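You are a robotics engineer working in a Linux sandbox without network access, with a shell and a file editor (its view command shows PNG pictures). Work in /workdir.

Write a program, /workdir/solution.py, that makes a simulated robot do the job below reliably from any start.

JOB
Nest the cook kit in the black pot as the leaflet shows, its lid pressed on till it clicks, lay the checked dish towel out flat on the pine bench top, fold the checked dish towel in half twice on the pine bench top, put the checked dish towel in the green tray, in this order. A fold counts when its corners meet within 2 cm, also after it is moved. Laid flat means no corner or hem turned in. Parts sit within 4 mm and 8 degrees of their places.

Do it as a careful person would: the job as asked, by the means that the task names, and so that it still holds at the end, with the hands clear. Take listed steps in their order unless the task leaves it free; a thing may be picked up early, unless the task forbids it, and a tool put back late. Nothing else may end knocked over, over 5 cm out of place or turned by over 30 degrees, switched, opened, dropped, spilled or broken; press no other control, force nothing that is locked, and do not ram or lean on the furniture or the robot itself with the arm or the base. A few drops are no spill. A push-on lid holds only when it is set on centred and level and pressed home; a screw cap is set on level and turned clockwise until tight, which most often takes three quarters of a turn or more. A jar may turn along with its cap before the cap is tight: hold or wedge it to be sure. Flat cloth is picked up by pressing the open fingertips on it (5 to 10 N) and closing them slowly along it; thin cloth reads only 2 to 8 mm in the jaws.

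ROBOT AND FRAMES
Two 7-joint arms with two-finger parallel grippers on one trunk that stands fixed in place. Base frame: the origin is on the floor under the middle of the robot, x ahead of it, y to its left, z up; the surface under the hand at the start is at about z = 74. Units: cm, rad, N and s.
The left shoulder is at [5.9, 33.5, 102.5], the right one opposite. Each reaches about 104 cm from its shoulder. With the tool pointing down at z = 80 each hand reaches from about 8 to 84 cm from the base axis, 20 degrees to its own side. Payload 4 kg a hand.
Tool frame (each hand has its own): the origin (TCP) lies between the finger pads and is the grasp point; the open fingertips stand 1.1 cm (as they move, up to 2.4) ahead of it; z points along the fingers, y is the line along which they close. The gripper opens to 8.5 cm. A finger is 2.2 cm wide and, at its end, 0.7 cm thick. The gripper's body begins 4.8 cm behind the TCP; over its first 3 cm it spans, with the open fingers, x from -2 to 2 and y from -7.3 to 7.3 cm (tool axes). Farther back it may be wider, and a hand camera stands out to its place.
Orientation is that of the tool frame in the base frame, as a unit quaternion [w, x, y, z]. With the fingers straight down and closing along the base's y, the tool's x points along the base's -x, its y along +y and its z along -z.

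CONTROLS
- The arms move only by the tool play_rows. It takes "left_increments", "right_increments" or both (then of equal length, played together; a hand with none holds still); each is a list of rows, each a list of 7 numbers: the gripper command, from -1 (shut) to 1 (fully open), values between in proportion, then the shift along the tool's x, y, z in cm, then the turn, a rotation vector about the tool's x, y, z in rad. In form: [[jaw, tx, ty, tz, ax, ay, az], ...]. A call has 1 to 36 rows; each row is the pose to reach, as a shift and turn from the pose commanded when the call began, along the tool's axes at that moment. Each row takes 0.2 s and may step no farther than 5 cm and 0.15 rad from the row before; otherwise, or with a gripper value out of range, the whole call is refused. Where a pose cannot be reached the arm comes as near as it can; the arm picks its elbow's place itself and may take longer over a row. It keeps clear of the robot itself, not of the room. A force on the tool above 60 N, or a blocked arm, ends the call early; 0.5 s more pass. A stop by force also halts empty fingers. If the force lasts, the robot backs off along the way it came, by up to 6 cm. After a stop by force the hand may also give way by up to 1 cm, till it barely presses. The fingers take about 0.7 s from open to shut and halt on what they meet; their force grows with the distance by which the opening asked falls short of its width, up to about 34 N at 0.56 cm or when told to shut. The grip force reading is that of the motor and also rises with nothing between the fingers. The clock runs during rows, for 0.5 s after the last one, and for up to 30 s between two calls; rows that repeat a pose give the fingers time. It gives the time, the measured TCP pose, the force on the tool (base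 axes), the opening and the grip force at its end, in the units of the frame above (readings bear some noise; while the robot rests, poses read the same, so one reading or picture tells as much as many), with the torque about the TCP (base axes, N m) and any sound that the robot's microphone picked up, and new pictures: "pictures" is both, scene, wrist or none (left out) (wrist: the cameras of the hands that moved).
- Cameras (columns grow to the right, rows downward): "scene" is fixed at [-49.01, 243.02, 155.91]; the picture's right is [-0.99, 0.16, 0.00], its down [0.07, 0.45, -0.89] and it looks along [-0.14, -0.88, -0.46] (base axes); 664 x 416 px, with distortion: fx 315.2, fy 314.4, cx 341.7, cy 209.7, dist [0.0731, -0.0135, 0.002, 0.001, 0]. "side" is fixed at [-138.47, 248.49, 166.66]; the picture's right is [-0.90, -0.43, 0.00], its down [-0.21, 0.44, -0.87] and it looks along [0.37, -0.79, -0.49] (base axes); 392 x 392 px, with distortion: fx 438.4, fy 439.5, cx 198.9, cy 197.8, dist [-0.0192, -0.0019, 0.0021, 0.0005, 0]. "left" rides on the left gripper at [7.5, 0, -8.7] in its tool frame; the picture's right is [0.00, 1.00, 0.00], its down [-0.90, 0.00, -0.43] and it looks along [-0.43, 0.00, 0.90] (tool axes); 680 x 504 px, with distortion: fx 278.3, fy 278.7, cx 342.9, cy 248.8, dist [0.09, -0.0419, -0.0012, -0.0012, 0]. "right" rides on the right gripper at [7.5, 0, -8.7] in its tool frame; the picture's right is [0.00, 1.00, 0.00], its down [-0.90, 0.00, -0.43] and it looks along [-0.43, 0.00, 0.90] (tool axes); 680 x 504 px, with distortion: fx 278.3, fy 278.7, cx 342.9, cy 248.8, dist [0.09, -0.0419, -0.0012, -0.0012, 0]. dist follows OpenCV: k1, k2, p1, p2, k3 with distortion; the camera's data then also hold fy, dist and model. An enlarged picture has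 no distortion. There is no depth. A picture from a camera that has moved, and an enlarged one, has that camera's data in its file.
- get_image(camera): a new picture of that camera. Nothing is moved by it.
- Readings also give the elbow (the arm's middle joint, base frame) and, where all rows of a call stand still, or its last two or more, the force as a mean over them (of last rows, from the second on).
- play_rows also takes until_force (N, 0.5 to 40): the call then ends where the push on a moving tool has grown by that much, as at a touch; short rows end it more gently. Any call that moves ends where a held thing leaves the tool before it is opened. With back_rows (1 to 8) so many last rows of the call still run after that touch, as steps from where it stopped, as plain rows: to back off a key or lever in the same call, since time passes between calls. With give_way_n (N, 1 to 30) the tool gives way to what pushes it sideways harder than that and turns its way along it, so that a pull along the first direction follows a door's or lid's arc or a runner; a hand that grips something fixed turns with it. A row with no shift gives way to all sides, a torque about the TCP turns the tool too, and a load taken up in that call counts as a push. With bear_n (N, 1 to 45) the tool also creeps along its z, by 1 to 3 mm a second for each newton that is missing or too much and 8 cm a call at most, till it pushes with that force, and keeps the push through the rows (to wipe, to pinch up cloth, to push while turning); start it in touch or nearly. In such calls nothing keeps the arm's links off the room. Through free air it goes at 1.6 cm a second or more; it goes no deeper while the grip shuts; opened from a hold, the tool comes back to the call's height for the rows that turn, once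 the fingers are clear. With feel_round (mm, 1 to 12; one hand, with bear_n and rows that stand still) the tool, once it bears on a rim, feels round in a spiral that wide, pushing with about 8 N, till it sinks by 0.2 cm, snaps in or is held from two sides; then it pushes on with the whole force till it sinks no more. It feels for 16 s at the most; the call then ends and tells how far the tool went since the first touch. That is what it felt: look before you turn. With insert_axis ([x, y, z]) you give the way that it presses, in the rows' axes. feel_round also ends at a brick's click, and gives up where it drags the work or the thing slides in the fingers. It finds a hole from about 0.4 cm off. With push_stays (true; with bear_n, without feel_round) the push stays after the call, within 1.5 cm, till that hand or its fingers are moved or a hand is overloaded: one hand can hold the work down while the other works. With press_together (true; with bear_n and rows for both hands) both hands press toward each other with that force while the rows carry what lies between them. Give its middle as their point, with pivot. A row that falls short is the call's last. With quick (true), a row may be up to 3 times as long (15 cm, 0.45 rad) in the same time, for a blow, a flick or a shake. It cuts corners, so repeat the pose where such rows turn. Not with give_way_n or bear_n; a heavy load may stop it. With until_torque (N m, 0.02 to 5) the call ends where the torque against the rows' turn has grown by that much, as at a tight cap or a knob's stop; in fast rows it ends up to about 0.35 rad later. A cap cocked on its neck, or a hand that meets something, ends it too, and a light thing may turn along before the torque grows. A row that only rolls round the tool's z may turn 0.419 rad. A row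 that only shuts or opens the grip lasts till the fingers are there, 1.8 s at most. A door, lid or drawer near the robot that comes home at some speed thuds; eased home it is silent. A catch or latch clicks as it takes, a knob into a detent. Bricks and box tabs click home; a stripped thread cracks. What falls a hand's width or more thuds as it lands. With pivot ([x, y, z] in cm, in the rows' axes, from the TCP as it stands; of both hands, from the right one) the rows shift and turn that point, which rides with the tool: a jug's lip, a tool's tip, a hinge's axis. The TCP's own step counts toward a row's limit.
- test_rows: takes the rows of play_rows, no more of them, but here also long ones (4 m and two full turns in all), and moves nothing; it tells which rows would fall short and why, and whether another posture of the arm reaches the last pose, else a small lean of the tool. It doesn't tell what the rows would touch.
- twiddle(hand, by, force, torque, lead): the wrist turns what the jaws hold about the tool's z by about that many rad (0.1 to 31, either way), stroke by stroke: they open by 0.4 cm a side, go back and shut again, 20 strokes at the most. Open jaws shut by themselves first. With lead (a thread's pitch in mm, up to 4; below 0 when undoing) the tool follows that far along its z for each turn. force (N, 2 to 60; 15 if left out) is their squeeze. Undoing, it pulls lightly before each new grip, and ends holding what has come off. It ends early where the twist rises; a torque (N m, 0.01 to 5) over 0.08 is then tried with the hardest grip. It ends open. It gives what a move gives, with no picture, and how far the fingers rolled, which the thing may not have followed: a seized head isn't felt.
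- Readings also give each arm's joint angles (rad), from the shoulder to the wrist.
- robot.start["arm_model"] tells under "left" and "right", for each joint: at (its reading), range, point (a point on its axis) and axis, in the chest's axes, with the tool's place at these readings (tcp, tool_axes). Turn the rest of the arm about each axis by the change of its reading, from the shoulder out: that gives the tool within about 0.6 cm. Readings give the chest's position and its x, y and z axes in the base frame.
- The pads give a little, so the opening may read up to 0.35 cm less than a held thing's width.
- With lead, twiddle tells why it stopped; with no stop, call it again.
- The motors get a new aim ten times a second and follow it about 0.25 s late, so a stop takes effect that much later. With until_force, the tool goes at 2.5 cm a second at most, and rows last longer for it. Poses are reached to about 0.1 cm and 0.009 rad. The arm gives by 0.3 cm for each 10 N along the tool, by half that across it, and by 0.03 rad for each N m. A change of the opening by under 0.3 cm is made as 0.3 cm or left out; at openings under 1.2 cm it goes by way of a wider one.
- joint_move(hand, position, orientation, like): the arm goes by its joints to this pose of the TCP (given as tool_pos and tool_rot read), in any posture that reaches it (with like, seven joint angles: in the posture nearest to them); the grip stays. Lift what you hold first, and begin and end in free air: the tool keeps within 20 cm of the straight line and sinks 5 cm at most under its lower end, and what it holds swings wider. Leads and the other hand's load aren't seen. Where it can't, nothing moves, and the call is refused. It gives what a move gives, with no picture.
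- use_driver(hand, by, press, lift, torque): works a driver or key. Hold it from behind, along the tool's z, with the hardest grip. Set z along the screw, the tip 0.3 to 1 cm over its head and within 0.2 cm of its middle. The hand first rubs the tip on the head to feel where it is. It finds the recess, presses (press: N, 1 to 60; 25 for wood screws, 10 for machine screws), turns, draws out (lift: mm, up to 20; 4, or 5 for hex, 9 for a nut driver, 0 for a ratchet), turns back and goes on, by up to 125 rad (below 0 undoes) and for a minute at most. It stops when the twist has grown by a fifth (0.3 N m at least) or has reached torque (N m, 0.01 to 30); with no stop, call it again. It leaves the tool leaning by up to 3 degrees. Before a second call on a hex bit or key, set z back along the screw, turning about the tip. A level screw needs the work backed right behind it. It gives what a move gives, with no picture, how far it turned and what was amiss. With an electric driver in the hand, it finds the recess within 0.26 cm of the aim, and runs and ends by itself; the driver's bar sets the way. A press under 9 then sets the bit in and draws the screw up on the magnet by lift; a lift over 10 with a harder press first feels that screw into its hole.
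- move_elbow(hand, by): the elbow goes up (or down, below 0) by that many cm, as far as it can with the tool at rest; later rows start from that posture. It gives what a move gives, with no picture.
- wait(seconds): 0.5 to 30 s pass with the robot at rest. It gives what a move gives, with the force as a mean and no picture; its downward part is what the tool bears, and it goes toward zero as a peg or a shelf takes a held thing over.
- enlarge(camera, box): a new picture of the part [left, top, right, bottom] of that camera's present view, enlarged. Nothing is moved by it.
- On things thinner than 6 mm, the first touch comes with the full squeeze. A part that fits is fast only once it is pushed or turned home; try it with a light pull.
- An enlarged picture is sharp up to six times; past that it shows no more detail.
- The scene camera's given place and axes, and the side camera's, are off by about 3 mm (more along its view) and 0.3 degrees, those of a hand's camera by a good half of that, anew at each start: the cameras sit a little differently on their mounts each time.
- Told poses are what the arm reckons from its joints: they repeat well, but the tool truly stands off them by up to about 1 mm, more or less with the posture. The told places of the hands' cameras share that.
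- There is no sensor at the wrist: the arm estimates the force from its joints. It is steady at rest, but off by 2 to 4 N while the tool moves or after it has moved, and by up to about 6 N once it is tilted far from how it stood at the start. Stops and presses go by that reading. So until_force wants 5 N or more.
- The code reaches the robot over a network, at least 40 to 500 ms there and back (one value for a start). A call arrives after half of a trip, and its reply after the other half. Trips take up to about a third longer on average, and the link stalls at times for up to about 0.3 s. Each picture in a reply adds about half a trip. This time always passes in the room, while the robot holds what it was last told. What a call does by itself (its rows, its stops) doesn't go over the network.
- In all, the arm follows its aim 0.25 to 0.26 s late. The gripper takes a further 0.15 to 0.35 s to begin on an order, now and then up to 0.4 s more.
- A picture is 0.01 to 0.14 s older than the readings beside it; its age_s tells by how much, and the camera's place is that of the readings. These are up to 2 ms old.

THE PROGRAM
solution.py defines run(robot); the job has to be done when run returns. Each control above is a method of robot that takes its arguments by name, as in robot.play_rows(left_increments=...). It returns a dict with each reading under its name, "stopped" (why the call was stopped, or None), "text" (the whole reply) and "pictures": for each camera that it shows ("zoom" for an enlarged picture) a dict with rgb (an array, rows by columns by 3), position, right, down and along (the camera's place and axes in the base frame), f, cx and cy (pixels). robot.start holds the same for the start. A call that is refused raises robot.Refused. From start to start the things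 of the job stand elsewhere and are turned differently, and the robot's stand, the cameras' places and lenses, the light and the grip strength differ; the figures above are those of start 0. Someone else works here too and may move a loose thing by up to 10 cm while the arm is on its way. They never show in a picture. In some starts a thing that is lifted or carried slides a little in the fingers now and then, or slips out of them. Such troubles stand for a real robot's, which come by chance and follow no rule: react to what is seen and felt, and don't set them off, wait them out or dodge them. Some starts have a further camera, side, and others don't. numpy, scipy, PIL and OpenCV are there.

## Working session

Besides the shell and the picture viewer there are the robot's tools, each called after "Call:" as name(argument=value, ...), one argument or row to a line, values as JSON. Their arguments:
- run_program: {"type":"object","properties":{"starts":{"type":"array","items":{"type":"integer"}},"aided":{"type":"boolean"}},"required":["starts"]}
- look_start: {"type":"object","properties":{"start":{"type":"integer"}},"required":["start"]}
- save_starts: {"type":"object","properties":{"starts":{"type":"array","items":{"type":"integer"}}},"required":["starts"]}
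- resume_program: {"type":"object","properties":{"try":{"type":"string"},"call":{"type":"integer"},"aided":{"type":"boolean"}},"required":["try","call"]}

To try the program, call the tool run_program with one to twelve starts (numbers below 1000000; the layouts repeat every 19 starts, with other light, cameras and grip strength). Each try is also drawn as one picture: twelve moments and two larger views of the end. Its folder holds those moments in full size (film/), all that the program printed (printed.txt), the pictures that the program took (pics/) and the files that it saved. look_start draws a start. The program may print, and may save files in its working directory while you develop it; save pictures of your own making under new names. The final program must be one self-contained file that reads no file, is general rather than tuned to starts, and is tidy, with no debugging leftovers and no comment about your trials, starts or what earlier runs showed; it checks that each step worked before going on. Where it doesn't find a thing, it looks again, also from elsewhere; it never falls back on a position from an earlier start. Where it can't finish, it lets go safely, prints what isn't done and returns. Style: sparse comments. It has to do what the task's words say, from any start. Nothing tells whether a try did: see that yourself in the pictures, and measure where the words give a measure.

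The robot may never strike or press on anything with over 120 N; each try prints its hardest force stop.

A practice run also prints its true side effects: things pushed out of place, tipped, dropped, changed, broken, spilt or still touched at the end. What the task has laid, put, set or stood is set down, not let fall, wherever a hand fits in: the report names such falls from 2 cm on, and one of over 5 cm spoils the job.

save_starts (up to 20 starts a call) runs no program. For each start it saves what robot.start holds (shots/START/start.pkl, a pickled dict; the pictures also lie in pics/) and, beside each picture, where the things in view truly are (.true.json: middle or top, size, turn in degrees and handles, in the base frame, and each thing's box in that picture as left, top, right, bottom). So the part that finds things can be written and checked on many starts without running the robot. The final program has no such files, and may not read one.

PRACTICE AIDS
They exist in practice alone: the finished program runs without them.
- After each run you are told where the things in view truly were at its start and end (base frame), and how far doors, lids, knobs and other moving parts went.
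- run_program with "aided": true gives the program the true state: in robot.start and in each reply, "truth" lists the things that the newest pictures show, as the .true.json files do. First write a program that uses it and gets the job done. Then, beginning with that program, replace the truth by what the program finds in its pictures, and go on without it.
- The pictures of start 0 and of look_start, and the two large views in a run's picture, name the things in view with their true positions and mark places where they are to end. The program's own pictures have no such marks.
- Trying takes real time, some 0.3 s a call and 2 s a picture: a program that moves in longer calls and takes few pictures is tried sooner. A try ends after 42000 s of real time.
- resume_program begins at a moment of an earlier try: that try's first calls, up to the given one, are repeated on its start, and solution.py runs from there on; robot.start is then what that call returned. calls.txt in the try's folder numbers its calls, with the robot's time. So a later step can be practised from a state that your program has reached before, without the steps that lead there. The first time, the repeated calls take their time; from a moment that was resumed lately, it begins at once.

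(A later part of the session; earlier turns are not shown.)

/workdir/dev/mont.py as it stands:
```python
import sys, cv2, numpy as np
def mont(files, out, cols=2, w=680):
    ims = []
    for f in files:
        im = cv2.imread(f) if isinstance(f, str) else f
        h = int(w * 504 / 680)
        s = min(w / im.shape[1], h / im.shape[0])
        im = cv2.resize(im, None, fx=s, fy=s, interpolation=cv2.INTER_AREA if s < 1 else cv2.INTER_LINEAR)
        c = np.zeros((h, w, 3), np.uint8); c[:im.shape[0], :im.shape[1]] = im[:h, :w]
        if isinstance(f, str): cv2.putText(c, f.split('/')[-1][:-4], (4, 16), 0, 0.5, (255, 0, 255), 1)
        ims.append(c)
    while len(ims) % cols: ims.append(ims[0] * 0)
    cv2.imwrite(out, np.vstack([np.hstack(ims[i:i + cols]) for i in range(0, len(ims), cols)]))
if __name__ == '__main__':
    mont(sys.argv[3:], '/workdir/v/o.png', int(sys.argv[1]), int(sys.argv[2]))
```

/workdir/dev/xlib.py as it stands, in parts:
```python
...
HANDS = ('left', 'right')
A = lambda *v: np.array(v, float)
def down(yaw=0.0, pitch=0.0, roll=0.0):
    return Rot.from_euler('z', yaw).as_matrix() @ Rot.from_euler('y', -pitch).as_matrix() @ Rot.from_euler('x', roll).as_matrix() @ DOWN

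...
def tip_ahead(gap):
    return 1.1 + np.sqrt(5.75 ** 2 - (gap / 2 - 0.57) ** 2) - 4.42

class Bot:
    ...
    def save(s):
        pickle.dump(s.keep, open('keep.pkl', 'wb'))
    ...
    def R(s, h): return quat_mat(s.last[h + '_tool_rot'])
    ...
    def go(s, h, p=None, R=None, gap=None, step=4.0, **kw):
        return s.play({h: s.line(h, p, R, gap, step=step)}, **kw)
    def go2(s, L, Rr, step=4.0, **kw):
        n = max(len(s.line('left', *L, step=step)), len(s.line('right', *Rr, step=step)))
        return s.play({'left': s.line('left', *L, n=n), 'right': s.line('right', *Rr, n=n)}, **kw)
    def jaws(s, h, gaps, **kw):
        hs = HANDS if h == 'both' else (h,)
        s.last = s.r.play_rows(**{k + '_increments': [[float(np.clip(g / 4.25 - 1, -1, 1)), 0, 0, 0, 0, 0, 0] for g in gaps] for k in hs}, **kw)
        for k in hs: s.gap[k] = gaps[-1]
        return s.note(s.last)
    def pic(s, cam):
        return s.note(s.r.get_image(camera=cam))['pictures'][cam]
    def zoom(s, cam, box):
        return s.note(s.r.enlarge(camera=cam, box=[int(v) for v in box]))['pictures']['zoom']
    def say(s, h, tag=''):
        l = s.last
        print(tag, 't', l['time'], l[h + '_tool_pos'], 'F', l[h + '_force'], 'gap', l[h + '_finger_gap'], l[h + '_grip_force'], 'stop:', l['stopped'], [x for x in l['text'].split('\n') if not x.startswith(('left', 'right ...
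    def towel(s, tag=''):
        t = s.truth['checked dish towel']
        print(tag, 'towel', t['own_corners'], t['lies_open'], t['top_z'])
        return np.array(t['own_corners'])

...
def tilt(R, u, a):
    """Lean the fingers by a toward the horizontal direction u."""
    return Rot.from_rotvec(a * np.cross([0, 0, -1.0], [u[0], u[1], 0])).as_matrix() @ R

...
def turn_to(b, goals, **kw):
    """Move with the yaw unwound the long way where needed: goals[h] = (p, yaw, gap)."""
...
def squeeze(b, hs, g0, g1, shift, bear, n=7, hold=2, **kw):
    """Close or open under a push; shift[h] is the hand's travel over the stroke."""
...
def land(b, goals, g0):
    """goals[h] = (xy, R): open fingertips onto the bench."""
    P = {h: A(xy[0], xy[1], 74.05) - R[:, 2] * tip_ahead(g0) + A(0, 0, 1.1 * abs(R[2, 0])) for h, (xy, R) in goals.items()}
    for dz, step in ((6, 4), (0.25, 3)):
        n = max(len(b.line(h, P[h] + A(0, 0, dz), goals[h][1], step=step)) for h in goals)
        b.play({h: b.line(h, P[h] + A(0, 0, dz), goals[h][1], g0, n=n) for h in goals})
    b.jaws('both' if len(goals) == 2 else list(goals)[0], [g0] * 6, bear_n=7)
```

View /workdir/v/o.png

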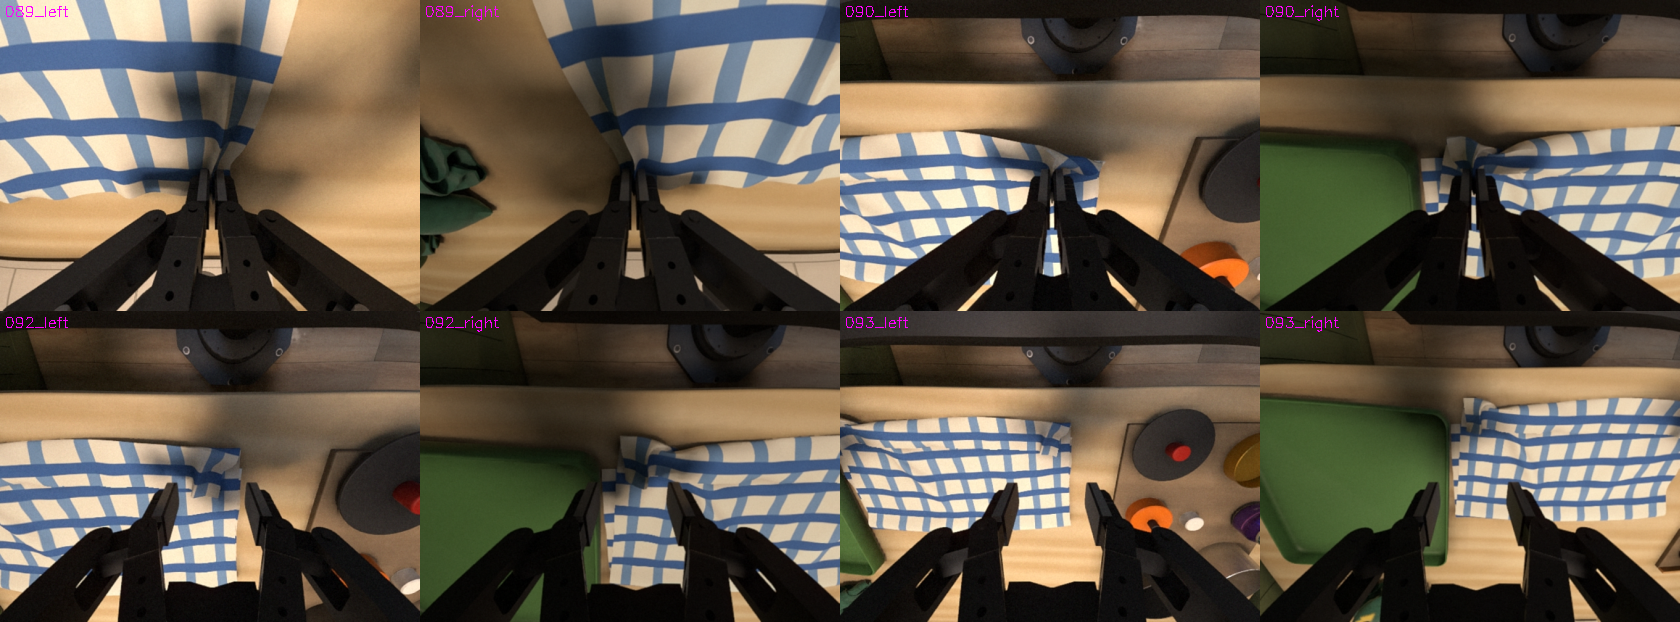

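```bash
cd /workdir; cat >> dev/xlib.py <<'EOF'

def drag(b, h, xy, d, R, force=3):
    p = A(xy[0], xy[1], 74.2) - R[:, 2] * tip_ahead(0)
    b.go(h, p + A(0, 0, 5), R, 0)
    b.go(h, p + A(0, 0, 0.25), R, 0, step=3)
    b.jaws(h, [0] * 6, bear_n=force); b.say(h, 'bear')
    b.go(h, b.p(h) + A(d[0], d[1], 0), step=0.5, bear_n=force); b.say(h, 'dragged')
    b.go(h, b.p(h) + A(0, 0, 6))
EOF
cat dev/xlib.py > solution.py; cat >> solution.py <<'EOF'

def run(robot):
    b = Bot(robot)
    b.pic('left')
    C = b.towel()
    drag(b, 'left', (34, -10), (0, 2.5), down(), 4)
    b.pic('left'); b.towel('drag1')
    drag(b, 'left', (29.5, -7.5), (-3, 0.5), down(), 4)
    b.pic('left'); b.towel('drag2')
    turn_to(b, {'right': (A(36, -36, 88), -1.57, 4.5)})
    land(b, {'right': (A(33, -37), down(-1.57))}, 4.5)
    squeeze(b, ['right'], 4.5, 0, {'right': A(0, 0, 0)}, 7, pictures='wrist'); b.say('right')
    b.go('right', b.p('right') + A(0, 2, 10), pictures='wrist'); b.towel('lift'); b.say('right')
    b.go('left', A(36, -12, 84), tilt(down(1.57), A(0, -1), 0.0)) if 0 else None
    b.save()
EOF
```

```text
(no output)
```

Call:
resume_program(
  try="011_start0",
  call=62,
  aided=true,
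)

```text
start 0: the program ran to its end; ended at 180 s after 19 calls; force stops 0; side effects: camp towel is still touched; picture: runs/012_start0/film.png
truly, at the start (base frame, cm): windscreen ring middle [52.5, 23.5, 77.7], turned -90.0 degrees; brass dish middle [31.0, 20.2, 75.9], turned 76.0 degrees; purple can stove middle [41.5, 24.5, 77.2], turned -90.0 degrees; orange flame cover middle [41.3, 7.5, 76.7], turned -90.0 degrees; white fuel measure middle [42.2, 14.9, 75.7], turned 149.0 degrees; billy lid middle [29.2, 8.0, 76.3], turned -14.0 degrees; checked dish towel middle [44.8, -21.9, 76.7], its own corners [[47.0, -34.4, 74.1], [41.2, -24.8, 74.1], [51.6, -10.4, 74.1], [45.3, -27.0, 80.6]], 15% lying open; pine bench top top [61.5, -20.5, 74.0], turned 90.0 degrees; camp tray top [40.0, -56.0, 74.4], turned -93.0 degrees; black billy pot middle [52.3, 8.8, 78.8], turned -90.0 degrees; cook kit board middle [42.5, 16.0, 75.0], turned -90.0 degrees; cook kit leaflet middle [90.4, -24.8, 87.3], turned -90.0 degrees
truly, at the end (base frame, cm): windscreen ring middle [52.5, 23.5, 77.7], turned -90.0 degrees; brass dish middle [31.0, 20.2, 75.9], turned 76.0 degrees; purple can stove middle [41.5, 24.5, 77.2], turned -90.0 degrees; orange flame cover middle [41.3, 7.5, 76.7], turned -90.0 degrees; white fuel measure middle [42.2, 14.9, 75.7], turned 149.0 degrees; billy lid middle [29.2, 8.1, 76.3], turned -14.0 degrees; checked dish towel middle [32.8, -20.1, 75.6], its own corners [[28.8, -36.8, 75.0], [27.2, -4.7, 74.8], [24.1, -3.6, 74.1], [28.2, -38.5, 74.1]], 41% lying open; pine bench top top [61.5, -20.5, 74.0], turned 90.0 degrees; camp tray top [40.0, -56.0, 74.4], turned -93.0 degrees; green tray middle [40.0, -56.0,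 75.5], turned -93.0 degrees; cook kit board middle [42.5, 16.0, 75.0], turned -90.0 degrees; black billy pot middle [52.3, 8.8, 78.8], turned -90.0 degrees; green camp t-shirt middle [71.1, -56.0, 77.5], its own corners (two of the hem, then the upper outer ends) [[79.2, -56.4, 74.2], [71.6, -58.3, 74.1], [69.5, -46.1, 74.1], [77.2, -63.3, 74.3]], the middle of its top edge [62.0, -50.7, 74.2], 17% lying open
 towel [[29.3, -38.4, 74.4], [30.6, -7.8, 75.3], [27.9, -5.6, 74.3], [28.4, -40.7, 74.1]] 0.45 76.7
bear t 157.4 [33.96, -9.99, 76.58] F [0.2, -0.2, 2.7] gap 0.0 25.7 stop: None []
dragged t 159.0 [33.95, -7.56, 76.58] F [0.4, -0.5, 3.6] gap 0.0 26.1 stop: None []
drag1 towel [[29.2, -36.5, 74.4], [30.6, -5.5, 75.0], [27.8, -3.2, 74.2], [28.3, -38.8, 74.1]] 0.46 76.7
bear t 163.9 [29.49, -7.49, 76.7] F [0.6, -0.6, 4.1] gap 0.0 25.4 stop: None []
dragged t 165.9 [26.59, -7.07, 76.71] F [3.4, -0.7, 2.4] gap 0.0 25.7 stop: None []
drag2 towel [[29.3, -36.0, 74.4], [27.3, -4.2, 74.9], [24.1, -3.1, 74.1], [28.6, -38.4, 74.1]] 0.46 76.6
 t 178.9 [32.99, -36.97, 76.64] F [-1.5, -1.3, 6.3] gap 0.2 33.6 stop: None []
lift towel [[28.8, -36.8, 74.9], [27.2, -4.7, 74.8], [24.1, -3.6, 74.1], [28.2, -38.5, 74.1]] 0.41 85.5
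 t 180.2 [32.95, -34.97, 86.43] F [-0.2, -2.0, -1.4] gap 0.2 33.8 stop: None []
```

```bash
cd /workdir; R=$(ls -d runs/* | tail -1); python3 dev/mont.py 3 500 $(ls $R/pics/*.png | tail -5)
```

```text
(no output)
```

View /workdir/v/o.png

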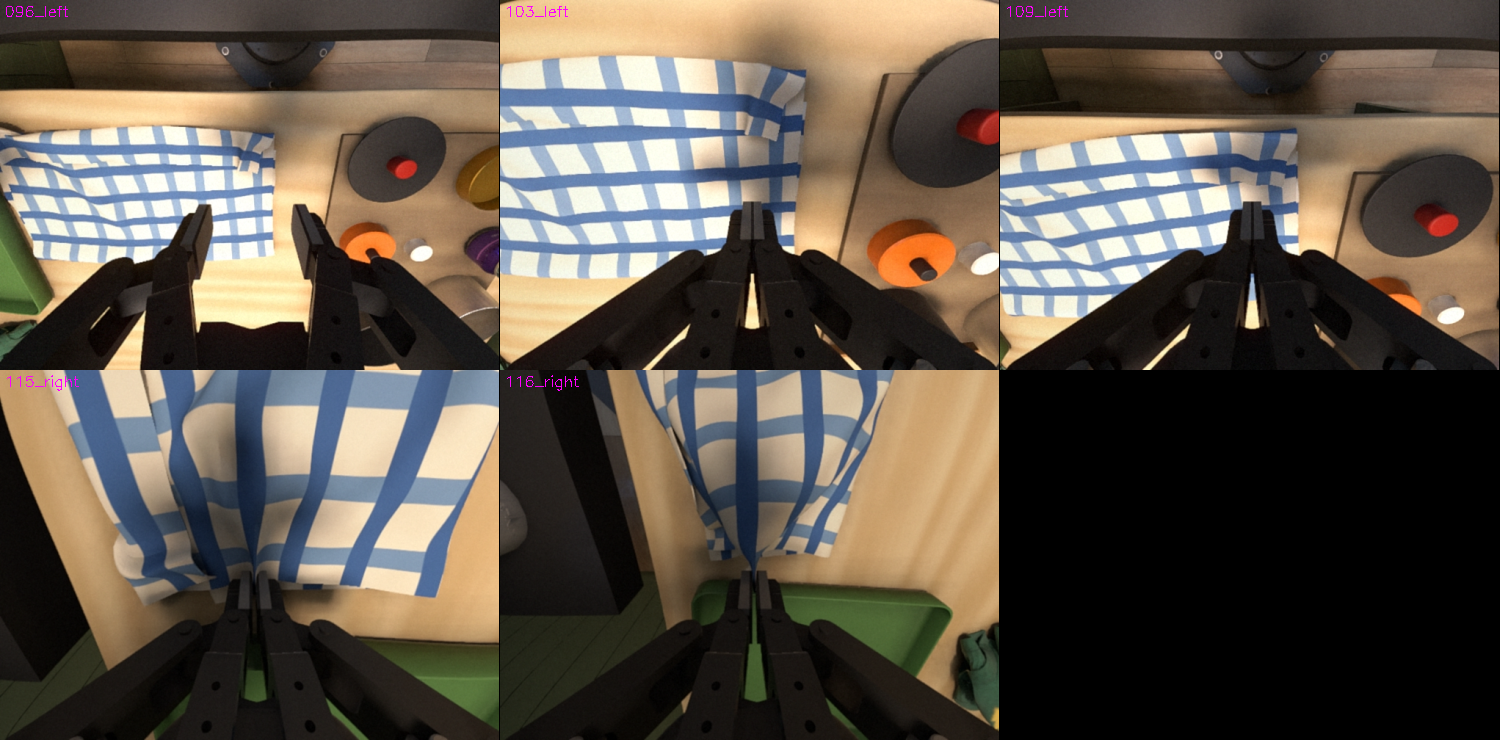

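```bash
cd /workdir; cat dev/xlib.py > solution.py; cat >> solution.py <<'EOF'

def run(robot):
    b = Bot(robot)
    b.pic('left')
    C = b.towel()
    turn_to(b, {'left': (A(36, -10, 88), 1.57, 4.5), 'right': (A(36, -36, 88), -1.57, 4.5)})
    for h, xy, g0, yaw in (('left', A(40.5, -8.5), 4.5, 1.57), ('right', A(39.5, -36), 6, -1.57), ('left', A(35, -16), 3.5, 1.57)):
        land(b, {h: (xy, down(yaw))}, g0)
        squeeze(b, [h], g0, 0, {h: A(0, 0, 0)}, 7, pictures='wrist'); b.say(h)
        p = b.p(h)
        b.go(h, p + A(0, 0, 7)); b.jaws(h, [0, 0], pictures='wrist'); b.towel('lift'); b.say(h)
        b.go(h, p + A(0, 0, 0.3)); b.jaws(h, [0] * 4, bear_n=6)
        squeeze(b, [h], 0.8, g0, {h: A(0, 0, 0)}, 6, n=5, hold=1)
        b.go(h, p + A(0, 5 if h == 'left' else -5, 12), pictures='wrist'); b.towel('down')
    b.save()
EOF
```

```text
(no output)
```

Call:
resume_program(
  try="011_start0",
  call=62,
  aided=true,
)

```text
start 0: the program ran to its end; ended at 221 s after 32 calls; force stops 0; side effects: none; picture: runs/013_start0/film.png
truly, at the start (base frame, cm): windscreen ring middle [52.5, 23.5, 77.7], turned -90.0 degrees; brass dish middle [31.0, 20.2, 75.9], turned 76.0 degrees; purple can stove middle [41.5, 24.5, 77.2], turned -90.0 degrees; orange flame cover middle [41.3, 7.5, 76.7], turned -90.0 degrees; white fuel measure middle [42.2, 14.9, 75.7], turned 149.0 degrees; billy lid middle [29.2, 8.0, 76.3], turned -14.0 degrees; checked dish towel middle [44.8, -21.9, 76.7], its own corners [[47.0, -34.4, 74.1], [41.2, -24.8, 74.1], [51.6, -10.4, 74.1], [45.3, -27.0, 80.6]], 15% lying open; pine bench top top [61.5, -20.5, 74.0], turned 90.0 degrees; camp tray top [40.0, -56.0, 74.4], turned -93.0 degrees; black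 billy pot middle [52.3, 8.8, 78.8], turned -90.0 degrees; cook kit board middle [42.5, 16.0, 75.0], turned -90.0 degrees; cook kit leaflet middle [90.4, -24.8, 87.3], turned -90.0 degrees
truly, at the end (base frame, cm): windscreen ring middle [52.5, 23.5, 77.7], turned -90.0 degrees; brass dish middle [31.0, 20.2, 75.9], turned 76.0 degrees; purple can stove middle [41.5, 24.5, 77.2], turned -90.0 degrees; orange flame cover middle [41.3, 7.5, 76.7], turned -90.0 degrees; white fuel measure middle [42.2, 14.9, 75.7], turned 149.0 degrees; billy lid middle [29.2, 8.1, 76.3], turned -14.0 degrees; checked dish towel middle [36.8, -22.5, 74.8], its own corners [[32.2, -37.3, 74.3], [33.3, -7.6, 75.2], [28.5, -6.1, 74.4], [34.7, -40.7, 74.1]], 36% lying open; pine bench top top [61.5, -20.5, 74.0], turned 90.0 degrees; camp tray top [40.0, -56.0, 74.4], turned -93.0 degrees; green tray middle [40.0, -56.0, 75.5], turned -93.0 degrees; black billy pot middle [52.3, 8.8, 78.8], turned -90.0 degrees; cook kit board middle [42.5, 16.0, 75.0], turned -90.0 degrees; green camp t-shirt middle [71.1, -56.0, 77.5], its own corners (two of the hem, then the upper outer ends) [[79.2, -56.4, 74.2], [71.6, -58.3, 74.1], [69.5, -46.1, 74.1], [77.2, -63.3, 74.3]], the middle of its top edge [62.0, -50.7, 74.2], 17% lying open
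truly, parts that move: brown kit box right front ear turns from 90 (shut) to 0 (open) degrees: -0 at the start, -0 to -0 on the way, -0 at the end; brown kit box right side turns from 90 (shut) to 0 (open) degrees: 0 at the start, 0 to 0 on the way, 0 at the end
 towel [[29.3, -38.4, 74.4], [30.6, -7.8, 75.3], [27.9, -5.6, 74.3], [28.4, -40.7, 74.1]] 0.45 76.7
 t 168.2 [40.59, -8.7, 76.68] F [0.4, 0.8, 7.1] gap 0.49 3.2 stop: None []
lift towel [[29.7, -36.9, 74.4], [32.7, -4.8, 75.9], [30.9, -3.6, 74.3], [28.8, -39.2, 74.1]] 0.42 82.1
 t 170.7 [40.42, -8.59, 83.34] F [-0.2, -0.3, 0.4] gap 0.23 34.0 stop: None []
down towel [[29.7, -36.9, 74.4], [31.5, -4.7, 75.3], [29.3, -3.7, 74.2], [28.8, -39.2, 74.1]] 0.44 76.5
 t 186.5 [39.56, -36.0, 76.62] F [-0.7, -2.0, 7.0] gap 0.32 33.5 stop: None []
lift towel [[35.3, -38.5, 75.3], [31.4, -6.7, 75.2], [29.2, -5.8, 74.2], [35.9, -40.5, 74.1]] 0.37 82.8
 t 189.3 [39.41, -36.0, 83.26] F [0.5, -1.8, -1.8] gap 0.32 33.8 stop: None []
down towel [[33.2, -39.2, 74.3], [31.2, -6.9, 75.2], [29.1, -6.1, 74.2], [34.8, -41.0, 74.1]] 0.4 77.9
 t 213.3 [35.22, -16.09, 76.62] F [0.7, 0.6, 7.0] gap 0.32 6.5 stop: None []
lift towel [[32.3, -37.1, 74.3], [32.2, -7.9, 76.9], [28.8, -6.3, 74.6], [34.6, -40.6, 74.1]] 0.33 82.2
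 t 215.4 [35.07, -16.0, 83.23] F [1.4, -1.0, -0.2] gap 0.23 4.2 stop: None []
down towel [[32.2, -37.3, 74.3], [33.3, -7.6, 75.2], [28.5, -6.1, 74.4], [34.7, -40.7, 74.1]] 0.36 78.2
```

```bash
cd /workdir; R=$(ls -d runs/* | tail -1); python3 dev/mont.py 3 500 $(ls $R/pics/*.png | tail -9)
```

```text
(no output)
```

View /workdir/v/o.png

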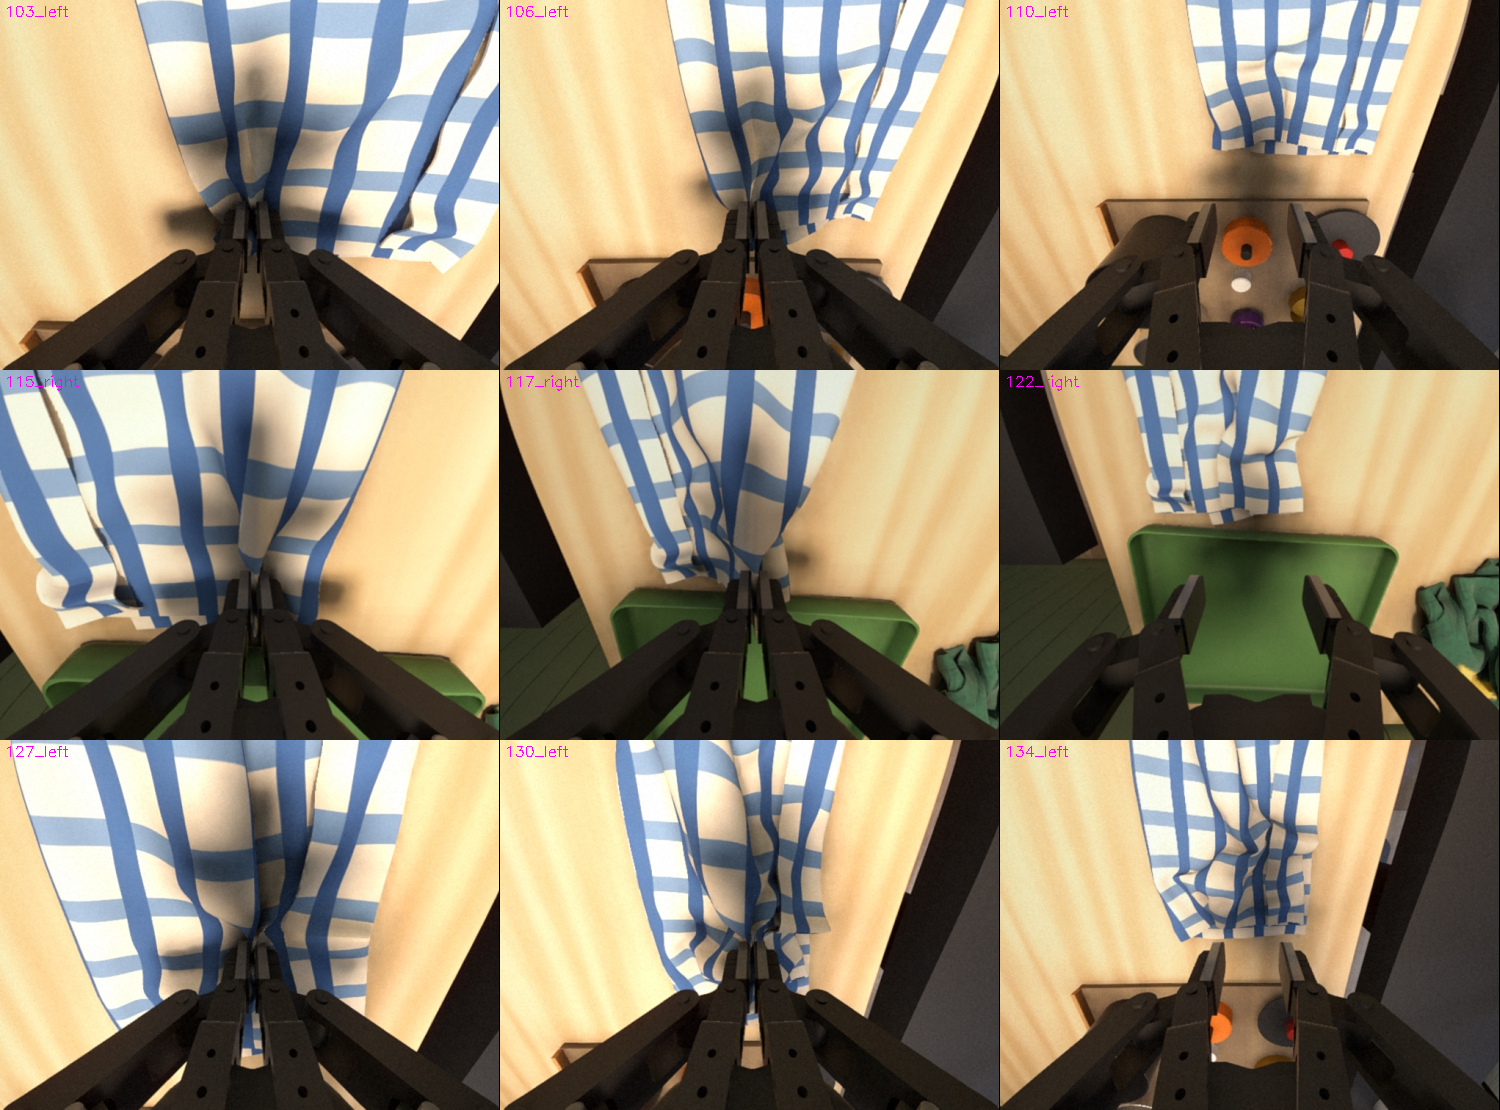

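```bash
cd /workdir; cat >> dev/xlib.py <<'EOF'

def tighten(b, hs, bear=7):
    for i in range(5):
        print('   grip', b.last['time'], [(b.last[h + '_finger_gap'], b.last[h + '_grip_force']) for h in hs])
        if all(b.last[h + '_grip_force'] > 16 for h in hs): break
        b.jaws('both' if len(hs) == 2 else hs[0], [0] * 2)
EOF
cat dev/xlib.py > solution.py; cat >> solution.py <<'EOF'

def run(robot):
    b = Bot(robot)
    b.pic('right')
    C = b.towel()
    g0 = 4.5
    pl = (C[1] + C[2])[:2] / 2 + A(0, -2.3); pr = (C[0] + C[3])[:2] / 2 + A(0, 1.4)
    yl, yr = 1.57, -1.57
    turn_to(b, {'left': (A(*pl, 90), yl, g0), 'right': (A(*pr, 90), yr, g0)})
    land(b, {'left': (pl, down(yl)), 'right': (pr, down(yr))}, g0)
    squeeze(b, HANDS, g0, 0, {'left': A(0, 0, 0), 'right': A(0, 0, 0)}, 7, pictures='wrist'); tighten(b, HANDS)
    L, R = pl[1] + 0.3, pr[1] - 0.3
    b.go2((A(pl[0], L, 101),), (A(pr[0], R, 101),), step=2.5, pictures='wrist'); b.towel('up'); b.say('left'); b.say('right')
    b.go2((A(30, L, 101),), (A(30, R, 101),), step=2.5)
    b.last = robot.wait(seconds=1.0); b.pic('left'); b.towel('hang')
    b.zoom('scene', [90, 80, 240, 200])
    b.go2((A(31, L, 98),), (A(31, R, 98),), step=1.5)
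    b.go2((A(52, L, 78.5),), (A(52, R, 78.5),), step=2)
    b.go2((A(55, L, 77),), (A(55, R, 77),), step=1.5, pictures='wrist'); b.towel('laid')
    b.jaws('both', [2.0])
    b.go2((A(58, L, 77.2),), (A(58, R, 77.2),), step=1)
    b.go2((A(58, L, 88),), (A(58, R, 88),), pictures='wrist'); b.towel('free')
    b.save()
EOF
```

```text
(no output)
```

Call:
resume_program(
  try="010_start0",
  call=53,
  aided=true,
)

```text
start 0: the program ran to its end; ended at 163 s after 17 calls; force stops 0; side effects: none; picture: runs/014_start0/film.png
truly, at the start (base frame, cm): windscreen ring middle [52.5, 23.5, 77.7], turned -90.0 degrees; brass dish middle [31.0, 20.2, 75.9], turned 76.0 degrees; purple can stove middle [41.5, 24.5, 77.2], turned -90.0 degrees; orange flame cover middle [41.3, 7.5, 76.7], turned -90.0 degrees; white fuel measure middle [42.2, 14.9, 75.7], turned 149.0 degrees; billy lid middle [29.2, 8.0, 76.3], turned -14.0 degrees; checked dish towel middle [44.8, -21.9, 76.7], its own corners [[47.0, -34.4, 74.1], [41.2, -24.8, 74.1], [51.6, -10.4, 74.1], [45.3, -27.0, 80.6]], 15% lying open; pine bench top top [61.5, -20.5, 74.0], turned 90.0 degrees; camp tray top [40.0, -56.0, 74.4], turned -93.0 degrees; black billy pot middle [52.3, 8.8, 78.8], turned -90.0 degrees; cook kit board middle [42.5, 16.0, 75.0], turned -90.0 degrees; cook kit leaflet middle [90.4, -24.8, 87.3], turned -90.0 degrees
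truly, at the end (base frame, cm): windscreen ring middle [52.5, 23.5, 77.7], turned -90.0 degrees; brass dish middle [31.0, 20.2, 75.9], turned 76.0 degrees; purple can stove middle [41.5, 24.5, 77.2], turned -90.0 degrees; orange flame cover middle [41.3, 7.5, 76.7], turned -90.0 degrees; white fuel measure middle [42.2, 14.9, 75.7], turned 149.0 degrees; billy lid middle [29.2, 8.1, 76.3], turned -14.0 degrees; checked dish towel middle [45.2, -23.1, 74.3], its own corners [[35.4, -40.8, 74.8], [35.2, -5.3, 74.1], [35.1, -5.0, 74.9], [34.8, -40.6, 74.7]], 50% lying open; pine bench top top [61.5, -20.5, 74.0], turned 90.0 degrees; camp tray top [40.0, -56.0, 74.4], turned -93.0 degrees; black billy pot middle [52.3, 8.8, 78.8], turned -90.0 degrees; green camp t-shirt middle [71.1, -56.0, 77.5], its own corners (two of the hem, then the upper outer ends) [[79.2, -56.4, 74.2], [71.6, -58.3, 74.1], [69.5, -46.1, 74.1], [77.2, -63.3, 74.3]], the middle of its top edge [62.0, -50.7, 74.2], 17% lying open; green tray middle [40.0, -56.0, 75.5], turned -93.0 degrees; cook kit board middle [42.5, 16.0, 75.0], turned -90.0 degrees; cook kit leaflet middle [90.4, -24.8, 87.3], turned -90.0 degrees; gauge mast middle [43.0, -30.5, 50.1], turned -90.0 degrees
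 towel [[71.5, -38.9, 74.3], [70.0, -5.6, 75.1], [28.5, -5.7, 74.8], [28.3, -40.4, 74.1]] 0.93 76.0
   grip 144.1 [(0.23, 33.3), (0.23, 33.6)]
up towel [[53.7, -40.0, 78.4], [50.8, -5.7, 78.3], [47.6, -5.5, 78.1], [49.5, -40.7, 78.1]] 0.09 99.8
 t 146.8 [49.11, -7.61, 100.5] F [1.3, 0.1, 0.8] gap 0.23 33.8 stop: None []
 t 146.8 [50.0, -38.69, 100.72] F [-0.4, -3.4, -1.4] gap 0.23 33.3 stop: None []
hang towel [[33.2, -39.8, 78.5], [30.2, -5.5, 78.6], [27.8, -5.5, 78.5], [29.8, -40.5, 78.3]] 0.09 100.0
laid towel [[35.4, -40.9, 74.8], [35.3, -5.3, 74.1], [35.1, -5.0, 74.8], [34.9, -40.6, 74.7]] 0.49 76.2
free towel [[35.4, -40.8, 74.8], [35.2, -5.3, 74.1], [35.1, -5.0, 74.9], [34.8, -40.6, 74.7]] 0.5 75.7
```

```bash
cd /workdir; R=$(ls -d runs/* | tail -1); python3 dev/mont.py 4 420 $(ls $R/pics/*.png | tail -10 | sed '5d;6d'); tail -1 $R/calls.txt
```

```text
70 162.5 s play_rows
```

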